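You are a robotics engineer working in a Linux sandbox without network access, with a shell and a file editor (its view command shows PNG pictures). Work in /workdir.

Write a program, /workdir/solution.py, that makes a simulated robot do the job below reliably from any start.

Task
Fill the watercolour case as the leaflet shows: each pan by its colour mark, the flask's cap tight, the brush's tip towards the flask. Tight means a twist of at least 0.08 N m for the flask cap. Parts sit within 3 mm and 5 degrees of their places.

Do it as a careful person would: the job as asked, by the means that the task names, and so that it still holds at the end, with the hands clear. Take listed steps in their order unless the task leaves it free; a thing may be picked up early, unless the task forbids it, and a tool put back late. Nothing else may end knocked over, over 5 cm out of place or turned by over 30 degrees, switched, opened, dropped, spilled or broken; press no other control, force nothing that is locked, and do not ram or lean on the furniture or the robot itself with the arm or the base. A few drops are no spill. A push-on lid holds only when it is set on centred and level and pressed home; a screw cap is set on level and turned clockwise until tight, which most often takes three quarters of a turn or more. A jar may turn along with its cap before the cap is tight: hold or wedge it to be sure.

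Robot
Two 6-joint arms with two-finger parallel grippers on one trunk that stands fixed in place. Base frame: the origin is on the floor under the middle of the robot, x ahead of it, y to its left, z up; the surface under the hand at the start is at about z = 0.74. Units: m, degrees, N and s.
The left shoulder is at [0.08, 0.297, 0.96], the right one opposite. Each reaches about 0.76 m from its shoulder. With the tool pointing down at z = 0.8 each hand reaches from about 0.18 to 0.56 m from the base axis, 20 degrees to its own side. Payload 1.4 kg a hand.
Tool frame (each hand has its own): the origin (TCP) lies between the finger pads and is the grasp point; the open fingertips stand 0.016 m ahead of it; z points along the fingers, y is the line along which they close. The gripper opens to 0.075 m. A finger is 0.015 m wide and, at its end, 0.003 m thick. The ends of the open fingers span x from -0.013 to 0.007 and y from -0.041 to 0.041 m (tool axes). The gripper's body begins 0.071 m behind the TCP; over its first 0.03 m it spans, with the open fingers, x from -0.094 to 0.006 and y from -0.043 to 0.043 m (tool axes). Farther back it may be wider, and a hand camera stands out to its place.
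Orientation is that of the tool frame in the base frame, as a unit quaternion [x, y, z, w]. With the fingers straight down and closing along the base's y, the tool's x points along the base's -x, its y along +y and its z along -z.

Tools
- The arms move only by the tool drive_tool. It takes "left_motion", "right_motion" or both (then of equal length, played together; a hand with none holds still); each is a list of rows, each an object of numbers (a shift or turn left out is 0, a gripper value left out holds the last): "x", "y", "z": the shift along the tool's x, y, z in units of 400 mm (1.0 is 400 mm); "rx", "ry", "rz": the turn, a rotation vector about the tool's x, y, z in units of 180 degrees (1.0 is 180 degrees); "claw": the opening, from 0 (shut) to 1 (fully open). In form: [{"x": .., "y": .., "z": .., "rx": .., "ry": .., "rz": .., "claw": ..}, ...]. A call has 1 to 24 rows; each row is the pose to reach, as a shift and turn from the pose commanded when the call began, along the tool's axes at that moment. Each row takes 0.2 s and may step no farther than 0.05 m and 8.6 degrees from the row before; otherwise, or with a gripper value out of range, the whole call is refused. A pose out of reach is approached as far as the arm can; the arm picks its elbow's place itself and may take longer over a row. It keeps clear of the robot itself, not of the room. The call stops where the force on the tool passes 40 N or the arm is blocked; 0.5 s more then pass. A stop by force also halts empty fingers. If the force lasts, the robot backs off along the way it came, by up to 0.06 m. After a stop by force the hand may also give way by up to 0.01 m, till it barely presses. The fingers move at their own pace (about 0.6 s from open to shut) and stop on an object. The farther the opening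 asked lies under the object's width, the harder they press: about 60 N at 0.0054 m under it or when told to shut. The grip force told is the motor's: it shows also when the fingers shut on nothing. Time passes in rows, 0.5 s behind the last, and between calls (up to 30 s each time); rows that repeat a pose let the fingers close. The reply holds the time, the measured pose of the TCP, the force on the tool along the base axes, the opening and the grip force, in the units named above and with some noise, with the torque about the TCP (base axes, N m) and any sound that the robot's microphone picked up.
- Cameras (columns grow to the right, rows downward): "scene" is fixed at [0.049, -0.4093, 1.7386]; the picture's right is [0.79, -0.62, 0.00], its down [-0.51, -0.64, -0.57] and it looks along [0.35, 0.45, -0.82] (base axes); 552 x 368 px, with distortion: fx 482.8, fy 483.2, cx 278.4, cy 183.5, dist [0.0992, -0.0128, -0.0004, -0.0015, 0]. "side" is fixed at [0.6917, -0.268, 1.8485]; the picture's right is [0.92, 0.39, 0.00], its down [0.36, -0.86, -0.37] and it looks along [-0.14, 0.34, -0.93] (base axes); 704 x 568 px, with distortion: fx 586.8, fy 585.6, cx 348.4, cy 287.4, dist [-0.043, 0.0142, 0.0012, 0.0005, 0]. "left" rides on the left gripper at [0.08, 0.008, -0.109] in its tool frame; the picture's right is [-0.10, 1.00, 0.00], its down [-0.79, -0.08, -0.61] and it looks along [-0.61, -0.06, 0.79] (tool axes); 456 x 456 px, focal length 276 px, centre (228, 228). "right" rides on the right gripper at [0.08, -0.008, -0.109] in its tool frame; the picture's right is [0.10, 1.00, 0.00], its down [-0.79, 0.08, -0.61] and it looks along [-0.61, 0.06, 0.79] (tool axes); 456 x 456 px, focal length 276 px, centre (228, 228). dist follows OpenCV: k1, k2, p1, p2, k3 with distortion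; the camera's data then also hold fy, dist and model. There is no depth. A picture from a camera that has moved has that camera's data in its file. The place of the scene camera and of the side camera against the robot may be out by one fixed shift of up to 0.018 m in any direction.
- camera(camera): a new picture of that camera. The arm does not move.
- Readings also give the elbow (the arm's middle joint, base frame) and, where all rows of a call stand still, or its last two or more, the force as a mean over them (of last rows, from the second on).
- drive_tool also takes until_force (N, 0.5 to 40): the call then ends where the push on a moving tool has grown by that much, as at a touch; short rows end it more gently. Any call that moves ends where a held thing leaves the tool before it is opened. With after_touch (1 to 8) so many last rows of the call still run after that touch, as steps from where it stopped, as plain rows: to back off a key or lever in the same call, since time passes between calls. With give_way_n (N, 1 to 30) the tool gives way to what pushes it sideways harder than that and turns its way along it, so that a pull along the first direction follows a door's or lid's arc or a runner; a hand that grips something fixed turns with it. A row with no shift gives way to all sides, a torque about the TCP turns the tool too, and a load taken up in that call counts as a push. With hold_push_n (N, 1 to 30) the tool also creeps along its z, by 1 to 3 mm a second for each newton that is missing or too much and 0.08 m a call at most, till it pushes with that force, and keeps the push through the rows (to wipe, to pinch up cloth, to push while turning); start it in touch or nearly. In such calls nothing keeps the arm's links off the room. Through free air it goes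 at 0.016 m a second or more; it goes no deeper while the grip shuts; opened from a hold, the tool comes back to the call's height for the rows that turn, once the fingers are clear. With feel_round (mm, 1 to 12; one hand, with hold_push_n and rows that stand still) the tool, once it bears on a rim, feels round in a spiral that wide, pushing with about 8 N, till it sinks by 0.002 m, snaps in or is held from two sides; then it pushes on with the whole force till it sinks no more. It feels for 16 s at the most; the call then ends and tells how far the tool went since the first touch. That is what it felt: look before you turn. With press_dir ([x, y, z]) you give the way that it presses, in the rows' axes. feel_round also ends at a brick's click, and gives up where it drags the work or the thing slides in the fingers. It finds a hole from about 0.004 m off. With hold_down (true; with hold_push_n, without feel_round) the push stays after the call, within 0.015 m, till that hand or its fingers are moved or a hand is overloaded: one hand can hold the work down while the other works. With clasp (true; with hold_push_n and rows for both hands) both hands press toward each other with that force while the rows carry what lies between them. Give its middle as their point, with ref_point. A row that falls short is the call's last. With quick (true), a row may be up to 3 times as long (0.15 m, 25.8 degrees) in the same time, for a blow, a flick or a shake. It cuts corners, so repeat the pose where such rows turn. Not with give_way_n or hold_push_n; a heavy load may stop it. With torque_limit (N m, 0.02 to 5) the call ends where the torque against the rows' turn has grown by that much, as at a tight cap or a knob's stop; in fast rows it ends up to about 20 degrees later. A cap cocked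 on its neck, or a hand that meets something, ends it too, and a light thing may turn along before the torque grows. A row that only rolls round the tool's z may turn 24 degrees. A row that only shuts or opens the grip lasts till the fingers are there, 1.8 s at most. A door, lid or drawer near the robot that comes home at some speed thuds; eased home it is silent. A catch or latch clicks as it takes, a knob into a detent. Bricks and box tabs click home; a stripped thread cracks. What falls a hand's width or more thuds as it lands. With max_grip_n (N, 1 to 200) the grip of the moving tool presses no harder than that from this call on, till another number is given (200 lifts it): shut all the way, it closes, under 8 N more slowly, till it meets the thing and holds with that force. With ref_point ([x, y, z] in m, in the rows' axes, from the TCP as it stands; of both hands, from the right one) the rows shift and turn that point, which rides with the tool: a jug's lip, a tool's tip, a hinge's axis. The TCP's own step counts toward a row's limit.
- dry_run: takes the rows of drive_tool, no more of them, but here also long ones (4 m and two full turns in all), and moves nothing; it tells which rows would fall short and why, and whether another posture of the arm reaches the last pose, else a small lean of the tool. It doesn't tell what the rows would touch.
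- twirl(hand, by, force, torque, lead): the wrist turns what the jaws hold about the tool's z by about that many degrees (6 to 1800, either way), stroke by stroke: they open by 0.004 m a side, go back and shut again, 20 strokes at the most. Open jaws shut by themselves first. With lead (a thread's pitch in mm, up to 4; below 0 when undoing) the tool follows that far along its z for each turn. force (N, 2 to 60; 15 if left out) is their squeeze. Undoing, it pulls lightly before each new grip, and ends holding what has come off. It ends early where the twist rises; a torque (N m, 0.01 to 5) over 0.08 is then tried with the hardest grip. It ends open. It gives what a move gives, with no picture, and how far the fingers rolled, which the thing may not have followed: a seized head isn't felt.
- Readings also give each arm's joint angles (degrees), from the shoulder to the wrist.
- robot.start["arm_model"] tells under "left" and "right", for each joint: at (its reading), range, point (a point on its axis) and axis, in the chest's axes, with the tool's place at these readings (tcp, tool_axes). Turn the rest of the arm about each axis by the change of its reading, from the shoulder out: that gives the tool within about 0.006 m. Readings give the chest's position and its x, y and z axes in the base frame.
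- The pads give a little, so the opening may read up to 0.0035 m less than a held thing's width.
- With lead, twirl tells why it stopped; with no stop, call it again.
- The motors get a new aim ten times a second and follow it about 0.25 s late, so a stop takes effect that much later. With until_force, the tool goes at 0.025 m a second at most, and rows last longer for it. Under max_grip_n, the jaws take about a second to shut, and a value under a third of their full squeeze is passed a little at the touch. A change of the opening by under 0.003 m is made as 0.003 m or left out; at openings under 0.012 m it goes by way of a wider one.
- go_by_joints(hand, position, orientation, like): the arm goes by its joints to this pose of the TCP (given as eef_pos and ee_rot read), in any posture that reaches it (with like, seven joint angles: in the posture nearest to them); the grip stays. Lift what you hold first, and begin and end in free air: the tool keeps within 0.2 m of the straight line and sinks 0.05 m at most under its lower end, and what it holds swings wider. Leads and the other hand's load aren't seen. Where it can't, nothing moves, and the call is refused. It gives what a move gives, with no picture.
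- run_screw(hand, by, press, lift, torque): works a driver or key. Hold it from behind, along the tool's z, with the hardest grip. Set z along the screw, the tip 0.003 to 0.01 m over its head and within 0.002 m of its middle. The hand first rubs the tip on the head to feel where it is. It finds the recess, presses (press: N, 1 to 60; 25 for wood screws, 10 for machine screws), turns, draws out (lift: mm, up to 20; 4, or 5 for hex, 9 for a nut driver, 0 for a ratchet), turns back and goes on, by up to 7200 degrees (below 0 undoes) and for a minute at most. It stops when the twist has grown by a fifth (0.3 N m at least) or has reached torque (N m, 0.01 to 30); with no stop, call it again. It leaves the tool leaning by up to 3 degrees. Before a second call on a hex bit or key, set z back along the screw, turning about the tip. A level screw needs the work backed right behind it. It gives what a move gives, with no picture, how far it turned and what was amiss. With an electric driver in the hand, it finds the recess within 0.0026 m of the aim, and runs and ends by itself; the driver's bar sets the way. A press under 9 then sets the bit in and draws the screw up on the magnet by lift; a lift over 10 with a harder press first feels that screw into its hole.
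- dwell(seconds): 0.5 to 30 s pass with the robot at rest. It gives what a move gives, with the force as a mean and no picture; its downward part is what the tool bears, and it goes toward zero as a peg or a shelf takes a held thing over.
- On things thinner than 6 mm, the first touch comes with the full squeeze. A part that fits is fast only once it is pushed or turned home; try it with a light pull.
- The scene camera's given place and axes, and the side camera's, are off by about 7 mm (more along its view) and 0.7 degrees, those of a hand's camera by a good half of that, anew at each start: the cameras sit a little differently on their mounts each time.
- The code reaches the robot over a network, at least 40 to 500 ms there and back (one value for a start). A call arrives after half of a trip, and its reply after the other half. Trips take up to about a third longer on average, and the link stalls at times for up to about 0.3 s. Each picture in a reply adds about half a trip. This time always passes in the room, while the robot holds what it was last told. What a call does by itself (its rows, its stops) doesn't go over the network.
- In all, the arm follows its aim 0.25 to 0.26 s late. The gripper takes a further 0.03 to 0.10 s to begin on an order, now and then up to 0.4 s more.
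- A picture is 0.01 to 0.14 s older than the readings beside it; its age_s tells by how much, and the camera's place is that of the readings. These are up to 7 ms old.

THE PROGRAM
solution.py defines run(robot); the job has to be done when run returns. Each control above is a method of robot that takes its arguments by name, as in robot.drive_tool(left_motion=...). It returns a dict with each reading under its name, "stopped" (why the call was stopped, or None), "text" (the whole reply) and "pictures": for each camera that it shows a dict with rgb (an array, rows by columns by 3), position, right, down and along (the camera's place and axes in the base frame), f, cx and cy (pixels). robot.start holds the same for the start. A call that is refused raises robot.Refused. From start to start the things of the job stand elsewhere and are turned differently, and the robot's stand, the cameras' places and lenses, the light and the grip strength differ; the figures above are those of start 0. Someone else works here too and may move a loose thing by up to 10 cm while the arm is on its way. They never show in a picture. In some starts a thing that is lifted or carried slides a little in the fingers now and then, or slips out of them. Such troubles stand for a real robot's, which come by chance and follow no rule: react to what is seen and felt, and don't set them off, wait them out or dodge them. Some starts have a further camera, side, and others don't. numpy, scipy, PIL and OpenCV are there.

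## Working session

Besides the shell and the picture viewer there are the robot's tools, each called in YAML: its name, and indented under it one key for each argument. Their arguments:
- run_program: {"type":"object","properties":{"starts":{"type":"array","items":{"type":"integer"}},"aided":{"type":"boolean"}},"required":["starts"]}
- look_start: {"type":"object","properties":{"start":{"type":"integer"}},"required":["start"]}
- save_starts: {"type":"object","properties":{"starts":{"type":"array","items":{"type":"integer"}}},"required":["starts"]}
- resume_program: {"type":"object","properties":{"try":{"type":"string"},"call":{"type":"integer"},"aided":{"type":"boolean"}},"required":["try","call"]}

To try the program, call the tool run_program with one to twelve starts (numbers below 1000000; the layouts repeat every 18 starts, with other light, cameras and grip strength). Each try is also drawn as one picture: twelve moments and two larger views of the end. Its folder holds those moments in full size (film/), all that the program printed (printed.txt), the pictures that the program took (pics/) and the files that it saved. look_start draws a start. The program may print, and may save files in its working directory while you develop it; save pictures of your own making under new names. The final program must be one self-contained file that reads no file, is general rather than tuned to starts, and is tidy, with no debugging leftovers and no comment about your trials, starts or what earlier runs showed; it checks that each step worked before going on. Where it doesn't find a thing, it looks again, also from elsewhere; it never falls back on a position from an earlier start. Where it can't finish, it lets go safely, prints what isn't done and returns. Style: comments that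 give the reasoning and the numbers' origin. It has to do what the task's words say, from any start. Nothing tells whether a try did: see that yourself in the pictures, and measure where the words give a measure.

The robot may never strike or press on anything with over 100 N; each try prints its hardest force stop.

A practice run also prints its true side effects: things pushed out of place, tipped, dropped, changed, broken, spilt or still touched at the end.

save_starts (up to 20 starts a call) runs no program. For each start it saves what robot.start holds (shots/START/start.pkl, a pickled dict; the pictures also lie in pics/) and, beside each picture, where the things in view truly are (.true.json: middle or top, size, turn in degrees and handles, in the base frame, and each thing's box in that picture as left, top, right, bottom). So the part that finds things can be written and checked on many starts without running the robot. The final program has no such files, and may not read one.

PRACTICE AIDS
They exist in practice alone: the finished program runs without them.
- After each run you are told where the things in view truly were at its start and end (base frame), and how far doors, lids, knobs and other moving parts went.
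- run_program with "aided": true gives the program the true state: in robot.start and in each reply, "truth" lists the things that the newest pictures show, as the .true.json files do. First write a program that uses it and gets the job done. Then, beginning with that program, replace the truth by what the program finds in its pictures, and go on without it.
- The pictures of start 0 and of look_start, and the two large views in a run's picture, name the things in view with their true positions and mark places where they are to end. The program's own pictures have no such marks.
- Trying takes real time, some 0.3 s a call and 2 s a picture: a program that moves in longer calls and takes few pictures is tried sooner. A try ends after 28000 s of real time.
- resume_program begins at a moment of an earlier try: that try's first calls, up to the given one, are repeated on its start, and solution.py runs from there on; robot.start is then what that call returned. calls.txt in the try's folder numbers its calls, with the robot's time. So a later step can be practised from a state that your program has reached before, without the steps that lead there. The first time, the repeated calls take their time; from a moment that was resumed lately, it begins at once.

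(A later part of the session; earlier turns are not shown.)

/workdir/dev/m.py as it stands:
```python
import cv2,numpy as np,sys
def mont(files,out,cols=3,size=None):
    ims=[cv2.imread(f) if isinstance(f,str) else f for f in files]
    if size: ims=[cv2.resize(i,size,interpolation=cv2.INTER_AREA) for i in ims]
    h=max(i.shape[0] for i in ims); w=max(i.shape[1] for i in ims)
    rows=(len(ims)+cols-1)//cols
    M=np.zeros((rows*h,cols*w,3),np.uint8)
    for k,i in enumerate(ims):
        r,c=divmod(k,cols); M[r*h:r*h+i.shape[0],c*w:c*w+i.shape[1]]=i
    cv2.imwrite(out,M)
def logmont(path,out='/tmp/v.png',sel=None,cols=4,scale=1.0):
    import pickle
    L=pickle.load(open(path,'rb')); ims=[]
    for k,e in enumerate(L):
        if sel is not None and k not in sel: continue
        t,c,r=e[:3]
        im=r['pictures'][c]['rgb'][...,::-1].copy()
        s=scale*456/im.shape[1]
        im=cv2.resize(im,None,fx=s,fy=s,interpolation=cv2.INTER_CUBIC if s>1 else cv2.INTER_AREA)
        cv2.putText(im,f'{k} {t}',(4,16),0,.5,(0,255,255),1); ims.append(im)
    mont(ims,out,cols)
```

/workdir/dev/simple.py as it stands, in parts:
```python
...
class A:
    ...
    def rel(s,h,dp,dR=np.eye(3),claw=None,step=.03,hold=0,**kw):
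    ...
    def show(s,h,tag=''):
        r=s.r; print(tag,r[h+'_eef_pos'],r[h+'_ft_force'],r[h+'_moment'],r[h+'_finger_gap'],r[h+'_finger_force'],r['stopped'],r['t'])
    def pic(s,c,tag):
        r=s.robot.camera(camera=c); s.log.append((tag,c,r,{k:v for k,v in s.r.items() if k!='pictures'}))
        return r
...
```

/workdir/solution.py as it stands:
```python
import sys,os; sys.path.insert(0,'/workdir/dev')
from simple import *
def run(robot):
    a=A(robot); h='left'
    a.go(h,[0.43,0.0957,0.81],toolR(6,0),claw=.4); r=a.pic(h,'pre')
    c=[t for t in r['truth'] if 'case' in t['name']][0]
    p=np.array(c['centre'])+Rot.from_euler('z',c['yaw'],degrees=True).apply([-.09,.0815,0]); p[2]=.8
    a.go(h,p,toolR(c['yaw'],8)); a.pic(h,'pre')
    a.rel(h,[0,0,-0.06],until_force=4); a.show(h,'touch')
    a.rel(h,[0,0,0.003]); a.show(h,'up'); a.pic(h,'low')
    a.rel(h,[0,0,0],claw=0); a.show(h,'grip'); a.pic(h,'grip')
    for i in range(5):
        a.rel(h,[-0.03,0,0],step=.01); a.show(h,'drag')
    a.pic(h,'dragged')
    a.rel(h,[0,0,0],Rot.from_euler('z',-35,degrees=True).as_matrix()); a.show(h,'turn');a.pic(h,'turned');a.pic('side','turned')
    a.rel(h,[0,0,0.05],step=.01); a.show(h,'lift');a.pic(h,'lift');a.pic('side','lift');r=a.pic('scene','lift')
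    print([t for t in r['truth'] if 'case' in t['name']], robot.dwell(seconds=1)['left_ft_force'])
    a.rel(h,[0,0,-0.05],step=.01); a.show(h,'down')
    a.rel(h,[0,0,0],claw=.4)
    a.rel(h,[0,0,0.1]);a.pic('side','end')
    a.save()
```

run_program:
  starts: [12]
  aided: true

```text
start 12: the program ran to its end; ended at 27 s after 29 calls; force stops 0; side effects: none; picture: runs/005_start12/film.png
truly, at the start (base frame, m): watercolour case middle [0.528, 0.024, 0.752], turned 6.0 degrees; pan insert middle [0.592, 0.222, 0.751], turned 0.0 degrees; paint pan middle [0.541, -0.201, 0.747], turned -59.0 degrees; paint pan middle [0.484, 0.366, 0.747], turned -102.0 degrees; paint pan middle [0.33, 0.382, 0.747], turned -53.0 degrees; paint pan middle [0.441, -0.316, 0.747], turned 160.0 degrees; paint pan middle [0.432, 0.153, 0.747], turned 125.0 degrees; paint pan middle [0.362, -0.142, 0.747], turned -146.0 degrees; paint pan middle [0.412, -0.207, 0.747], turned 110.0 degrees; paint pan middle [0.363, 0.297, 0.747], turned 29.0 degrees; water flask middle [0.493, -0.115, 0.764], turned -83.0 degrees; wash brush middle [0.615, -0.193, 0.757], turned -63.0 degrees; flask cap middle [0.562, -0.307, 0.747], turned -80.0 degrees
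truly, at the end (base frame, m): watercolour case middle [0.59, 0.021, 0.752], turned 5.0 degrees; pan insert middle [0.592, 0.222, 0.751], turned 0.0 degrees; paint pan middle [0.541, -0.201, 0.747], turned -59.0 degrees; paint pan middle [0.484, 0.366, 0.747], turned -102.0 degrees; paint pan middle [0.33, 0.382, 0.747], turned -53.0 degrees; paint pan middle [0.441, -0.316, 0.747], turned 160.0 degrees; paint pan middle [0.432, 0.153, 0.747], turned 125.0 degrees; paint pan middle [0.362, -0.142, 0.747], turned -146.0 degrees; paint pan middle [0.412, -0.207, 0.747], turned 110.0 degrees; paint pan middle [0.363, 0.297, 0.747], turned 29.0 degrees; water flask middle [0.493, -0.115, 0.764], turned -83.0 degrees; wash brush middle [0.615, -0.193, 0.757], turned -63.0 degrees; flask cap middle [0.562, -0.307, 0.747], turned -80.0 degrees; brush rest middle [0.612, -0.185, 0.748], turned -63.0 degrees
left err [-0.1  0.   0.5] [ 0.  -0.2 -0. ] None [25.8, 49.2, 0.0, 73.4, 57.2, 90.1, 31.8] [0.9, 1.1, 0.7] 0.03 3.1
left err [-0.4 -0.  -1.7] [0.1 0.2 0.1] None [24.2, 57.8, 0.0, 59.4, 56.1, 93.9, 28.9] [1.7, -0.1, -1.1] 0.03 5.6
touch [0.4937, 0.0935, 0.7944] [-0.7, -0.1, 0.5] [0.0, -0.01, -0.02] 0.03 0.1 stopped in row 1 (left hand): the force on the tool changed by as much as was asked; the commanded pose now lies on the row's line, as far along as the tool got 7.1
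up [0.4933, 0.0936, 0.7945] [-2.8, 1.4, -0.2] [-0.02, -0.04, -0.03] 0.03 0.0 None 8.2
grip [0.4934, 0.0933, 0.7961] [-2.3, 1.2, -0.1] [0.01, -0.03, -0.03] 0.0 41.3 None 9.4
drag [0.4648, 0.0948, 0.7943] [6.2, -3.2, -1.3] [0.01, 0.07, 0.01] 0.0 40.9 None 10.9
drag [0.4349, 0.0941, 0.7935] [4.4, -1.1, -0.8] [-0.03, 0.04, -0.06] 0.0 41.7 None 12.1
drag [0.4043, 0.0944, 0.7941] [4.0, -1.8, -1.2] [0.0, 0.01, -0.03] 0.0 41.4 None 13.4
drag [0.3737, 0.0944, 0.7941] [2.9, -1.3, -0.3] [0.0, 0.05, -0.04] 0.0 41.2 None 14.6
drag [0.3447, 0.0938, 0.7947] [3.0, -1.7, -1.1] [-0.01, 0.01, -0.03] 0.0 41.5 None 15.9
turn [0.3444, 0.0956, 0.7955] [-1.4, 2.1, -0.5] [0.02, -0.03, 0.02] 0.0 41.3 None 17.8
lift [0.3431, 0.0962, 0.8414] [0.7, -0.6, -1.7] [0.04, -0.02, 0.02] 0.0 41.9 None 19.9
[{'name': 'watercolour case', 'centre': [0.59, 0.021, 0.752], 'size': [0.25, 0.17, 0.024], 'yaw': 5.0, 'tilt': 0, 'foot_top_z': [0.74, 0.764]}] [0.5, 0.4, -1.0]
down [0.3496, 0.0926, 0.8016] [-0.6, -0.9, 1.4] [0.05, 0.01, 0.03] 0.0 41.7 None 23.8
```

```bash
cd /workdir/dev; python3 -c "
from m import *
logmont('../runs/005_start12/log.pkl',sel=[1,2,3,4,5,7,9,10])"
```

```text
(no output)
```

View /tmp/v.png

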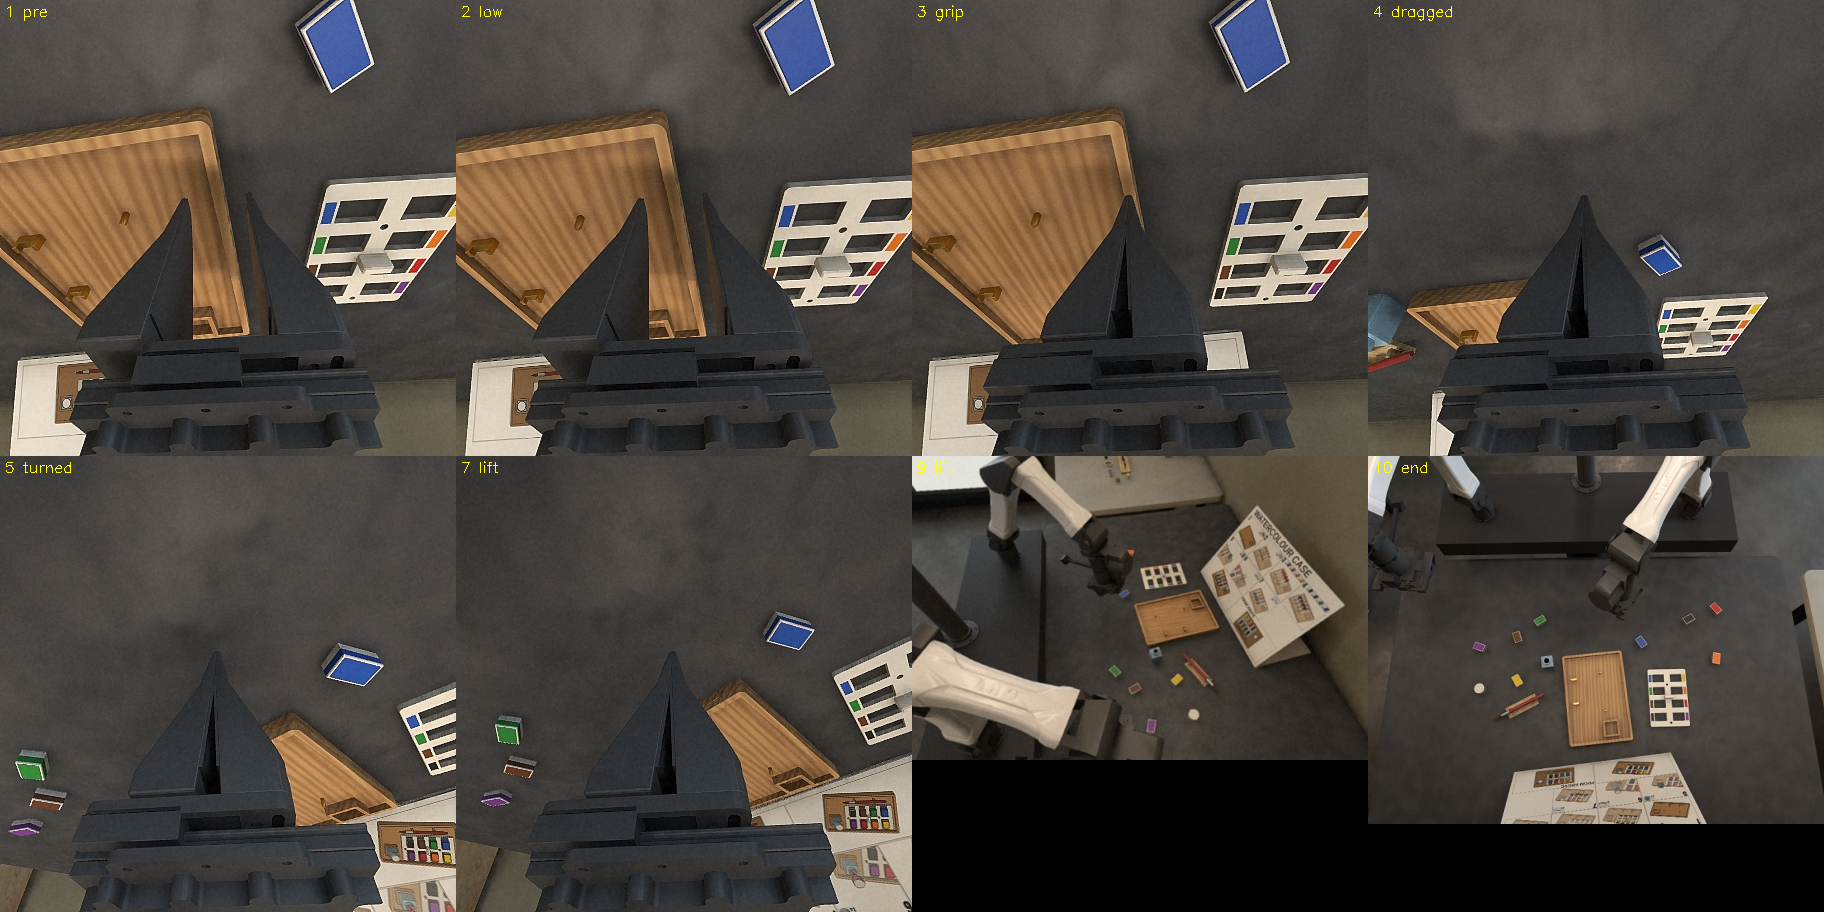

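```bash
cd /workdir; python3 - <<'E'
s=open('solution.py').read()
s=s.replace("""    a.rel(h,[0,0,-0.06],until_force=4); a.show(h,'touch')
    a.rel(h,[0,0,0.003]); a.show(h,'up'); a.pic(h,'low')
""","""    for i in range(10):
        a.rel(h,[0,0,-0.005],hold=2); a.show(h,'down')
    a.rel(h,[0,0,0.012]); a.show(h,'up'); a.pic(h,'low')
""")
open('solution.py','w').write(s)
E
```

```text
(no output)
```

run_program:
  starts: [12]
  aided: true

```text
start 12: the program ran to its end; ended at 37 s after 38 calls; force stops 0; side effects: none; picture: runs/006_start12/film.png
truly, at the start (base frame, m): watercolour case middle [0.528, 0.024, 0.752], turned 6.0 degrees; pan insert middle [0.592, 0.222, 0.751], turned 0.0 degrees; paint pan middle [0.541, -0.201, 0.747], turned -59.0 degrees; paint pan middle [0.484, 0.366, 0.747], turned -102.0 degrees; paint pan middle [0.33, 0.382, 0.747], turned -53.0 degrees; paint pan middle [0.441, -0.316, 0.747], turned 160.0 degrees; paint pan middle [0.432, 0.153, 0.747], turned 125.0 degrees; paint pan middle [0.362, -0.142, 0.747], turned -146.0 degrees; paint pan middle [0.412, -0.207, 0.747], turned 110.0 degrees; paint pan middle [0.363, 0.297, 0.747], turned 29.0 degrees; water flask middle [0.493, -0.115, 0.764], turned -83.0 degrees; wash brush middle [0.615, -0.193, 0.757], turned -63.0 degrees; flask cap middle [0.562, -0.307, 0.747], turned -80.0 degrees
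truly, at the end (base frame, m): watercolour case middle [0.323, -0.006, 0.752], turned -30.0 degrees; pan insert middle [0.592, 0.222, 0.751], turned 0.0 degrees; paint pan middle [0.541, -0.201, 0.747], turned -59.0 degrees; paint pan middle [0.484, 0.366, 0.747], turned -102.0 degrees; paint pan middle [0.33, 0.382, 0.747], turned -53.0 degrees; paint pan middle [0.441, -0.316, 0.747], turned 160.0 degrees; paint pan middle [0.432, 0.153, 0.747], turned 125.0 degrees; paint pan middle [0.361, -0.144, 0.747], turned -144.0 degrees; paint pan middle [0.412, -0.207, 0.747], turned 110.0 degrees; paint pan middle [0.363, 0.297, 0.747], turned 29.0 degrees; water flask middle [0.493, -0.115, 0.764], turned -83.0 degrees; wash brush middle [0.615, -0.193, 0.757], turned -63.0 degrees; flask cap middle [0.562, -0.307, 0.747], turned -80.0 degrees
left err [ 1.1 -0.6  2. ] [-0.1 -0.5 -0. ] None [25.8, 49.1, 0.0, 73.2, 57.2, 90.1, 31.8] [-2.0, 1.3, 1.9] 0.03 3.1
left err [-0.6  0.1  0.7] [-0.1 -0.2  0.3] None [27.4, 43.3, 0.0, 85.6, 44.2, 94.4, 33.4] [2.2, -1.0, -1.7] 0.03 5.2
down [0.4303, 0.0948, 0.7992] [2.2, -0.8, -0.3] [-0.03, 0.03, -0.02] 0.03 0.1 None 6.6
down [0.4321, 0.0943, 0.798] [1.3, -0.1, 0.4] [-0.01, -0.01, -0.03] 0.03 0.0 None 7.9
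down [0.4329, 0.0934, 0.7964] [0.0, 1.1, 0.7] [-0.03, 0.05, -0.03] 0.03 0.0 None 9.1
down [0.4331, 0.0936, 0.7921] [-0.5, -0.1, 1.3] [-0.05, 0.01, 0.0] 0.03 0.1 None 10.4
down [0.4334, 0.0934, 0.7873] [0.5, -0.3, 1.0] [-0.03, 0.04, 0.0] 0.03 0.0 None 11.6
down [0.4334, 0.0932, 0.7819] [0.6, -0.5, 1.0] [0.0, 0.02, -0.02] 0.03 0.1 None 12.9
down [0.4328, 0.0937, 0.7771] [-0.9, 0.1, 1.5] [0.0, 0.09, -0.01] 0.03 0.1 None 14.1
down [0.4331, 0.0939, 0.7724] [0.7, -0.2, 1.5] [-0.03, 0.03, 0.03] 0.03 0.1 None 15.4
down [0.4335, 0.0936, 0.7694] [-1.1, 0.4, 3.9] [-0.06, -0.02, 0.05] 0.03 0.0 None 16.6
down [0.4336, 0.0937, 0.7691] [-1.1, 1.3, 5.4] [-0.07, -0.01, 0.0] 0.03 0.0 None 17.9
up [0.4335, 0.0935, 0.7699] [-1.2, 1.3, 0.0] [0.01, 0.0, -0.01] 0.03 0.4 None 18.8
grip [0.4337, 0.0936, 0.7699] [0.7, -0.3, 0.7] [-0.1, -0.01, 0.11] 0.0068 54.9 None 20.0
drag [0.4238, 0.0925, 0.7703] [6.6, -0.9, 0.0] [0.0, 0.22, 0.03] 0.0068 54.7 None 21.5
drag [0.3993, 0.0924, 0.7703] [6.8, -0.6, -0.1] [0.02, 0.14, 0.16] 0.0068 55.1 None 22.8
drag [0.3619, 0.0955, 0.7707] [6.1, -1.7, -2.1] [-0.01, -0.09, 0.22] 0.0068 55.1 None 24.0
drag [0.3294, 0.0972, 0.7712] [5.0, -2.6, -3.6] [0.01, -0.12, 0.15] 0.0068 54.7 None 25.5
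drag [0.2959, 0.0988, 0.7731] [5.1, -1.3, -4.5] [0.03, -0.1, 0.19] 0.0068 55.3 None 26.7
turn [0.2928, 0.1045, 0.774] [3.2, 1.0, -3.2] [-0.08, -0.15, 0.5] 0.0068 54.4 None 28.6
lift [0.2763, 0.1166, 0.8147] [1.4, -0.3, -6.4] [0.23, -0.06, 0.11] 0.0068 55.2 None 30.6
[{'name': 'watercolour case', 'centre': [0.315, 0.012, 0.776], 'size': [0.25, 0.17, 0.024], 'yaw': -28.0, 'tilt': 10, 'foot_top_z': [0.738, 0.814]}] [0.8, -0.2, -7.1]
down [0.286, 0.1025, 0.7784] [-0.4, 2.1, -0.1] [-0.14, -0.15, 0.04] 0.0068 55.3 None 34.6
```

```bash
cd /workdir/dev; python3 -c "
from m import *
logmont('../runs/006_start12/log.pkl',sel=[2,3,4,5,7,9,10,8],scale=.8)"
```

```text
(no output)
```

View /tmp/v.png

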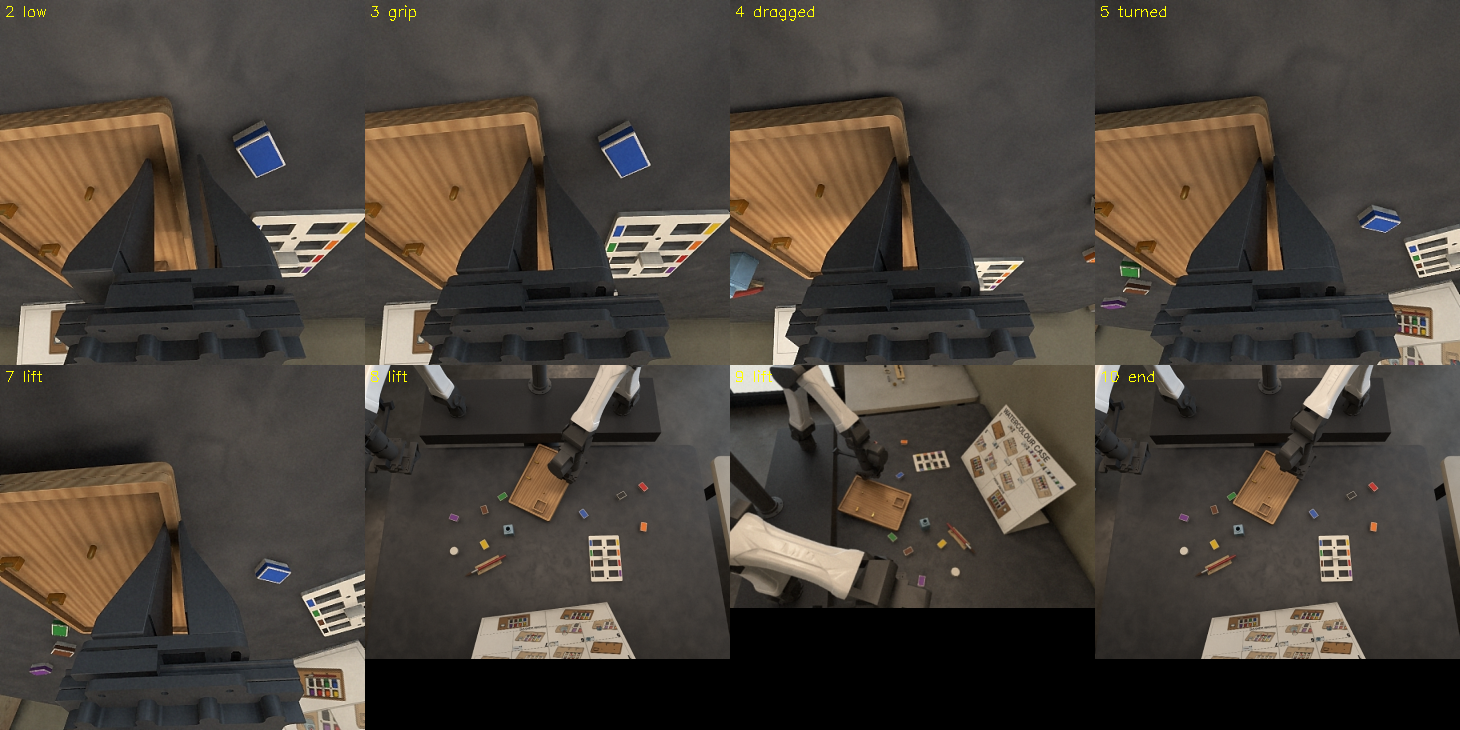

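```bash
cd /workdir/dev; cat > meas1.py <<'E'
import pickle,numpy as np,cv2
L=pickle.load(open('../runs/003_start12/explore1.pkl','rb'))
def img(k): t,c,r=L[k]; return r['pictures'][c]
p=img(1); im=p['rgb']
K=np.array([[p['f'],0,p['cx']-.5],[0,p['f'],p['cy']-.5],[0,0,1]])
# rough corners (in 2x montage px)
uv=(np.array([[1152-912,158],[1481-912,36],[1530-912,404],[1326-912,452]])-.5)/2
obj=np.array([[-80,-54,0],[-80,54,0],[80,54,0],[80,-54,0.]])
from scipy.ndimage import map_coordinates
g=im.astype(float).min(2)
ok,rv,tv=cv2.solvePnP(obj,uv,K,None,flags=cv2.SOLVEPNP_IPPE)
for it in range(6):
    P=[];U=[];N=[]
    for a in range(4):
        A,B=obj[a],obj[(a+1)%4]
        for s in np.linspace(.08,.92,40):
            X=A+(B-A)*s
            u=cv2.projectPoints(np.array([X,X+(B-A)*.01]),rv,tv,K,None)[0][:,0]
            t=u[1]-u[0];t/=np.linalg.norm(t);n=np.array([t[1],-t[0]])
            c=cv2.projectPoints(np.zeros((1,3)),rv,tv,K,None)[0][0,0]
            if n@(c-u[0])<0:n=-n
            ss=np.arange(-3,3.01,.1);q=u[0]+ss[:,None]*n
            pr=map_coordinates(g,[q[:,1],q[:,0]],order=3);d=np.gradient(pr)
            k=d.argmax()
            if d[k]>3:P.append(X);U.append(q[k]);N.append(n)
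    P,U,N=map(np.array,(P,U,N))
    from scipy.optimize import least_squares
    f=lambda x:((cv2.projectPoints(P,x[:3],x[3:],K,None)[0][:,0]-U)*N).sum(1)
    s=least_squares(f,np.r_[rv.ravel(),tv.ravel()],loss='soft_l1',f_scale=.3);rv,tv=s.x[:3],s.x[3:]
print(len(P),np.std(s.fun),rv,tv)
R=cv2.Rodrigues(rv)[0]
S=8
xs,ys=np.meshgrid(np.arange(-85*S,85*S)/S,-np.arange(-60*S,60*S)/S)
X=np.stack([xs,ys,0*xs],-1)@R.T+tv
m=(X@K.T);m=(m[...,:2]/m[...,2:]).astype(np.float32)
o=cv2.remap(im,m[...,0],m[...,1],cv2.INTER_CUBIC)[...,::-1].copy()
for x in range(-80,81,10): cv2.line(o,((x+85)*S,0),((x+85)*S,12),(0,255,255),1);cv2.putText(o,str(x),((x+85)*S-10,26),0,.4,(0,255,255))
for y in range(-50,51,10): cv2.line(o,(0,(60-y)*S),(12,(60-y)*S),(0,255,255),1);cv2.putText(o,str(y),(14,(60-y)*S+4),0,.4,(0,255,255))
cv2.imwrite('/tmp/v.png',o)
gg=o.astype(float).min(2)
def edges(pr,x0,sg=1):
    d=np.gradient(cv2.GaussianBlur(pr[None],(0,0),2)[0]);a=abs(d)
    return [(round(sg*(i/S+x0),2),int(np.sign(d[i]))) for i in range(1,len(a)-1) if a[i]>4 and a[i]>=a[i-1] and a[i]>a[i+1]]
for y in(25,-25,48,-48,0): print('y',y,edges(gg[(60-y)*S-8:(60-y)*S+8].mean(0),-85))
for x in(-54,-18,18,54): print('x',x,edges(gg[:,(x+85)*S-20:(x+85)*S+20].mean(1),-60,-1))
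Rc=np.array([p['right'],p['down'],p['along']]).T
print('insert in base by reading',Rc@tv/1000+p['position'],Rc@R)
E
python3 meas1.py
```

```text
156 0.2812766511357256 [-1.89667376 -1.36206752 -0.70918206] [  4.91519245 -60.8606269  228.25817727]
y 25 [(-81.62, 1), (-80.75, -1), (-79.88, 1), (-79.12, -1), (-65.12, -1), (-45.75, 1), (-43.12, 1), (-42.12, -1), (-29.12, -1), (-10.75, 1), (-7.0, 1), (7.0, -1), (24.25, 1), (28.88, 1), (41.25, 1), (42.88, -1), (65.0, 1), (66.88, -1), (80.0, -1)]
y -25 [(-81.75, 1), (-80.88, -1), (-80.0, 1), (-65.12, -1), (-64.0, 1), (-45.75, 1), (-43.0, 1), (-41.88, -1), (-29.0, -1), (-10.88, 1), (-6.88, 1), (6.88, -1), (24.12, 1), (28.88, 1), (30.5, -1), (43.0, -1), (59.12, 1), (64.75, 1), (79.88, -1)]
y 48 [(-81.75, 1), (-80.0, 1), (-64.5, -1), (-43.38, 1), (-28.5, -1), (-7.25, 1), (7.75, -1), (28.62, 1), (43.75, -1), (64.62, 1), (66.75, -1)]
y -48 [(-81.62, 1), (-80.88, -1), (-80.0, 1), (-65.38, 1), (-64.38, -1), (-43.38, 1), (-42.25, -1), (-28.38, -1), (-7.25, 1), (7.75, -1), (28.88, 1), (30.38, -1), (43.75, -1), (64.5, 1), (77.88, 1), (79.88, -1)]
y 0 [(-81.62, 1), (-80.0, 1), (-79.12, -1), (-40.12, 1), (-39.0, -1), (-36.0, 1), (-33.25, 1), (7.12, 1), (9.75, -1), (68.38, -1), (72.25, 1), (78.0, 1), (79.88, -1), (82.0, 1)]
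x -54 [(54.0, 1), (53.0, -1), (51.75, -1), (43.88, 1), (42.5, 1), (41.5, -1), (8.5, 1), (-7.38, 1), (-8.5, -1), (-9.62, 1), (-39.5, 1), (-41.62, 1), (-44.0, -1), (-51.88, 1), (-54.0, -1), (-55.12, 1)]
x -18 [(54.0, 1), (51.75, -1), (43.75, 1), (41.5, -1), (9.12, 1), (-7.38, 1), (-8.5, -1), (-39.38, 1), (-41.5, 1), (-44.0, -1), (-52.0, 1), (-54.0, -1)]
x 18 [(55.12, -1), (54.0, 1), (51.75, -1), (43.88, 1), (41.38, -1), (9.25, 1), (-8.5, -1), (-39.25, 1), (-41.62, 1), (-44.0, -1), (-52.0, 1), (-53.88, -1)]
x 54 [(55.25, -1), (54.0, 1), (51.75, -1), (43.88, 1), (41.25, -1), (9.0, 1), (-7.12, 1), (-8.5, -1), (-39.38, 1), (-41.62, 1), (-44.0, -1), (-51.88, 1), (-53.88, -1)]
insert in base by reading [0.59077396 0.21816432 0.74855723] [[ 0.9993066  -0.03680823 -0.00830521]
 [ 0.03694425  0.99912959  0.01550334]
 [ 0.00761746 -0.01568408  0.99976703]]
```

View /tmp/v.png

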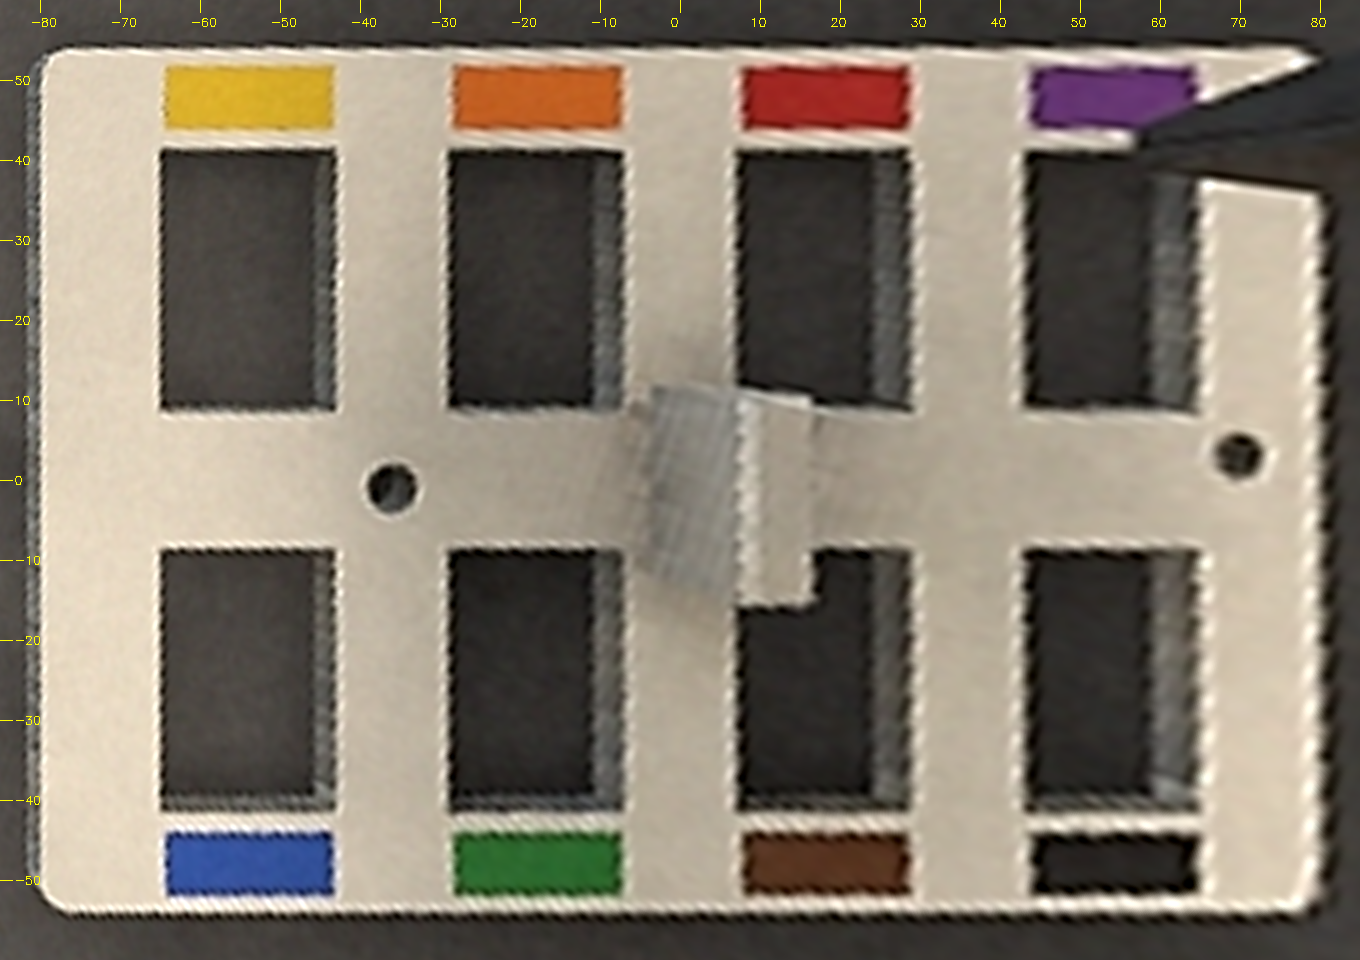

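```bash
mkdir -p /workdir/parts; cd /workdir/parts; cat > p1_geom.py <<'E'
import itertools

import cv2
import numpy as np
from scipy.optimize import least_squares, linear_sum_assignment
from scipy.spatial.transform import Rotation

MM = 1e-3
DEG = np.pi / 180
UP = np.array([0.0, 0.0, 1.0])


# ---------------------------------------------------------------- poses (4 x 4 matrices)

def pose(R=None, p=(0, 0, 0)):
    T = np.eye(4)
    if R is not None:
        T[:3, :3] = R
    T[:3, 3] = p
    return T


def shift(x=0.0, y=0.0, z=0.0):
    return pose(None, (x, y, z))


def turn(axis, angle):
    """Turn about the x, y or z axis."""
    i, j = {'x': (1, 2), 'y': (2, 0), 'z': (0, 1)}[axis]
    T = np.eye(4)
    T[i, i] = T[j, j] = np.cos(angle)
    T[j, i] = np.sin(angle)
    T[i, j] = -T[j, i]
    return T


def flat(x, y, z, yaw):
    """Pose of a thing that stands level."""
    return shift(x, y, z) @ turn('z', yaw)


def inv(T):
    return pose(T[:3, :3].T, -T[:3, :3].T @ T[:3, 3])


def apply(T, points):
    return np.asarray(points) @ T[:3, :3].T + T[:3, 3]


def from_vec(v):
    """Pose from a shift and a rotation vector."""
    return pose(cv2.Rodrigues(np.array(v[3:6], float))[0], v[:3])


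def to_vec(T):
    return np.r_[T[:3, 3], Rotation.from_matrix(T[:3, :3]).as_rotvec()]


def yaw_of(T):
    return np.arctan2(T[1, 0] - T[0, 1], T[0, 0] + T[1, 1])


def tilt_of(T):
    return np.arccos(np.clip(T[2, 2], -1, 1))


def wrap(angle, period=2 * np.pi):
    return (angle + period / 2) % period - period / 2


def norm(v):
    return np.linalg.norm(v, axis=-1)


def unit(v):
    v = np.asarray(v, float)
    return v / np.maximum(norm(v), 1e-12)[..., None]


def between(A, B, share):
    """The pose a share of the way from A to B."""
    return A @ from_vec(share * to_vec(inv(A) @ B))


# ---------------------------------------------------------------- the arms' geometry
# Link sizes and joint ranges are those of robot.start["arm_model"]. The six angles are: azimuth,
# shoulder, elbow, wrist pitch, wrist yaw and roll, with the same sense for both arms.

ARM_BASE = {'left': np.array([0.06, 0.3, 0.96]), 'right': np.array([0.06, -0.3, 0.96])}
SHOULDER_OUT, UPPER_ARM, FOREARM, WRIST_LINK = 0.02, 0.264, (0.245, 0.06), 0.074
TCP_OUT, TCP_AHEAD = 0.044, 0.1663       # the TCP from where the last two axes cross
FINGERS_DOWN = pose(np.diag([-1.0, 1.0, -1.0]))
JOINT_LOW = np.array([-140, -88, 14, -88, -88, -118]) * DEG    # the elbow is straight at 14 degrees
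JOINT_HIGH = np.array([140, 118, 175, 88, 88, 118]) * DEG


def joint_frames(side, q):
    """Frames at the six joints and of the tool."""
    links = [pose(None, ARM_BASE[side]) @ turn('z', q[0]),
             shift(SHOULDER_OUT) @ turn('y', q[1]),
             shift(z=UPPER_ARM) @ turn('y', q[2] - np.pi / 2),
             shift(FOREARM[0], 0, FOREARM[1]) @ turn('y', q[3] - np.pi / 2),
             shift(z=-WRIST_LINK) @ turn('x', q[4]),
             turn('z', q[5]),
             shift(-TCP_OUT, 0, -TCP_AHEAD) @ FINGERS_DOWN]
    return list(itertools.accumulate(links, np.matmul))


def forward(side, q):
    return joint_frames(side, q)[-1]


def jacobian(side, q):
    """Shift of the TCP and turn of the tool (base axes) for each joint."""
    frames = joint_frames(side, q)
    axes = np.array([F[:3, k] for F, k in zip(frames, (2, 1, 1, 1, 0, 2))])
    levers = frames[-1][:3, 3] - np.array([F[:3, 3] for F in frames[:6]])
    return np.hstack([np.cross(axes, levers), axes]).T


def joints_for(side, T):
    """Joint angles for one tool pose or a stack of them; NaN beyond the arm's length."""
    x, z = T[..., :3, 0], T[..., :3, 2]
    wrist = T[..., :3, 3] - TCP_OUT * x - TCP_AHEAD * z - ARM_BASE[side]
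    azimuth = np.arctan2(wrist[..., 1], wrist[..., 0])
    c, s = np.cos(azimuth), np.sin(azimuth)
    wrist_yaw = np.arcsin(np.clip(c * z[..., 1] - s * z[..., 0], -1, 1))
    pitch = np.arctan2(-(c * z[..., 0] + s * z[..., 1]), -z[..., 2])
    out = np.hypot(wrist[..., 0], wrist[..., 1]) - SHOULDER_OUT + WRIST_LINK * np.sin(pitch)
    up = wrist[..., 2] + WRIST_LINK * np.cos(pitch)
    forearm = np.hypot(*FOREARM)
    with np.errstate(invalid='ignore'):
        bend = np.arccos((out ** 2 + up ** 2 - UPPER_ARM ** 2 - forearm ** 2) / (2 * UPPER_ARM * forearm))
    shoulder = np.arctan2(out, up) - np.arctan2(forearm * np.sin(bend), UPPER_ARM + forearm * np.cos(bend))
    elbow = bend + np.arctan2(FOREARM[1], FOREARM[0])
    ahead = np.stack([c * np.cos(pitch), s * np.cos(pitch), -np.sin(pitch)], -1)
    roll = np.arctan2(-(ahead * T[..., :3, 1]).sum(-1), -(ahead * x).sum(-1))
    return np.stack([azimuth, shoulder, elbow, pitch - shoulder - elbow + np.pi, wrist_yaw, roll], -1)


def joint_margin(side, T):
    """Angle to the nearest joint limit; negative where the pose is out of reach."""
    q = joints_for(side, T)
    return np.nan_to_num(np.minimum(q - JOINT_LOW, JOINT_HIGH - q).min(-1), nan=-1.0)


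def tool_pose(p, heading, lean=0.0, side_lean=0.0):
    """Fingers down with the camera behind them as seen along heading; lean swings the tips ahead."""
    return flat(*p, heading) @ turn('y', -lean) @ turn('x', side_lean) @ FINGERS_DOWN

E
cd /workdir/dev; cat > t1.py <<'E'
import sys; sys.path.insert(0,'/workdir/parts')
from p1_geom import *
import pickle
L=pickle.load(open('../runs/006_start12/log.pkl','rb'))
for t,c,r,s in L[:6]:
  for h in('left','right'):
    T=pose(Rotation.from_quat(s[h+'_ee_rot']).as_matrix(),s[h+'_eef_pos'])
    q=joints_for(h,T); print(np.round(q/DEG,2),s[h+'_joint angles'],abs(forward(h,q)-T).max().round(9))
    if h==c:
        p=r['pictures'][c]; C=pose(np.array([p['right'],p['down'],p['along']]).T,p['position']); print(np.round((inv(T)@C)[:3].ravel(),4))
for h in('left','right'):
  M=[]
  for i in range(18):
    s=pickle.load(open(f'/workdir/shots/{i}/start.pkl','rb'));p=s['pictures'][h]
    m=s['arm_model'][h]
    T=pose(np.array(m['tool_axes']).T,np.array(m['tcp'])+[0,0,.96]);C=pose(np.array([p['right'],p['down'],p['along']]).T,p['position'])
    M.append(inv(T)@C)
  print(h,np.round(np.mean(M,0),5),np.std(M,0).max(),p['f'])
E
python3 t1.py
```

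```text
[-25.82  49.12  73.16  57.26   0.12  31.78] [25.8, 49.1, 0.0, 73.2, 57.2, 90.1, 31.8] 0.0
[-0.0965 -0.7867 -0.6096  0.0801  0.9954 -0.0774 -0.0578  0.0087 -0.0016
 -0.6123  0.7905 -0.1084]
[-23.59   5.91 103.44  70.77  -0.3   23.37] [-23.6, 5.8, 0.0, 103.5, 70.7, 90.3, -23.4] 0.0
[-27.4   43.34  85.52  44.29   4.43  33.46] [27.4, 43.3, 0.0, 85.6, 44.2, 94.4, 33.4] 0.0
[-9.860e-02 -7.860e-01 -6.105e-01  8.010e-02  9.952e-01 -7.800e-02
 -6.030e-02  9.000e-03 -3.000e-04 -6.134e-01  7.898e-01 -1.086e-01]
[-23.57   5.92 103.43  70.77  -0.3   23.34] [-23.6, 5.8, 0.0, 103.5, 70.7, 90.3, -23.4] 0.0
[-27.43  46.29  87.99  37.43   4.48  33.44] [27.4, 46.3, 0.0, 88.0, 37.4, 94.4, 33.4] 0.0
[-9.720e-02 -7.864e-01 -6.101e-01  8.000e-02  9.952e-01 -7.690e-02
 -5.970e-02  9.200e-03  1.000e-04 -6.129e-01  7.902e-01 -1.086e-01]
[-23.59   5.93 103.42  70.77  -0.3   23.36] [-23.6, 5.8, 0.0, 103.5, 70.7, 90.3, -23.4] 0.0
[-27.35  46.25  88.07  37.34   4.39  33.71] [27.4, 46.3, 0.0, 88.1, 37.3, 94.5, 33.8] 0.0
[-0.0969 -0.786  -0.6105  0.0802  0.9953 -0.0777 -0.058   0.0088 -0.002
 -0.6133  0.7899 -0.1087]
[-23.59   5.93 103.42  70.77  -0.3   23.36] [-23.6, 5.8, 0.0, 103.5, 70.7, 90.3, -23.4] 0.0
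[-38.79  24.44 125.63  21.3    7.77  46.28] [38.8, 24.3, 0.0, 125.7, 21.3, 97.9, 46.3] 0.0
[-0.0969 -0.7857 -0.6111  0.0803  0.9953 -0.0775 -0.0581  0.0089 -0.0017
 -0.6137  0.7894 -0.1089]
[-23.59   5.93 103.42  70.77  -0.3   23.36] [-23.6, 5.8, 0.0, 103.5, 70.7, 90.3, -23.4] 0.0
[-39.48  24.09 126.05  19.29   2.81  14.5 ] [39.4, 24.1, 0.0, 126.0, 19.3, 92.7, 14.5] 0.0
[-0.0979 -0.787  -0.6091  0.0807  0.9952 -0.0774 -0.0598  0.0087 -0.
 -0.6121  0.7907 -0.109 ]
[-23.59   5.93 103.42  70.77  -0.3   23.36] [-23.6, 5.8, 0.0, 103.5, 70.7, 90.3, -23.4] 0.0
left [[-9.8060e-02 -7.8679e-01 -6.0942e-01  7.9910e-02]
 [ 9.9521e-01 -7.7730e-02 -5.9820e-02  7.7600e-03]
 [-3.0000e-04 -6.1235e-01  7.9063e-01 -1.0878e-01]
 [ 0.0000e+00  0.0000e+00  0.0000e+00  1.0000e+00]] 0.000907924585623344 276.2
right [[ 9.6810e-02 -7.8686e-01 -6.0951e-01  8.0280e-02]
 [ 9.9532e-01  7.6410e-02  5.9450e-02 -7.8200e-03]
 [-2.2000e-04 -6.1242e-01  7.9055e-01 -1.0934e-01]
 [ 0.0000e+00  0.0000e+00  0.0000e+00  1.0000e+00]] 0.0009439923147183044 276.2
```

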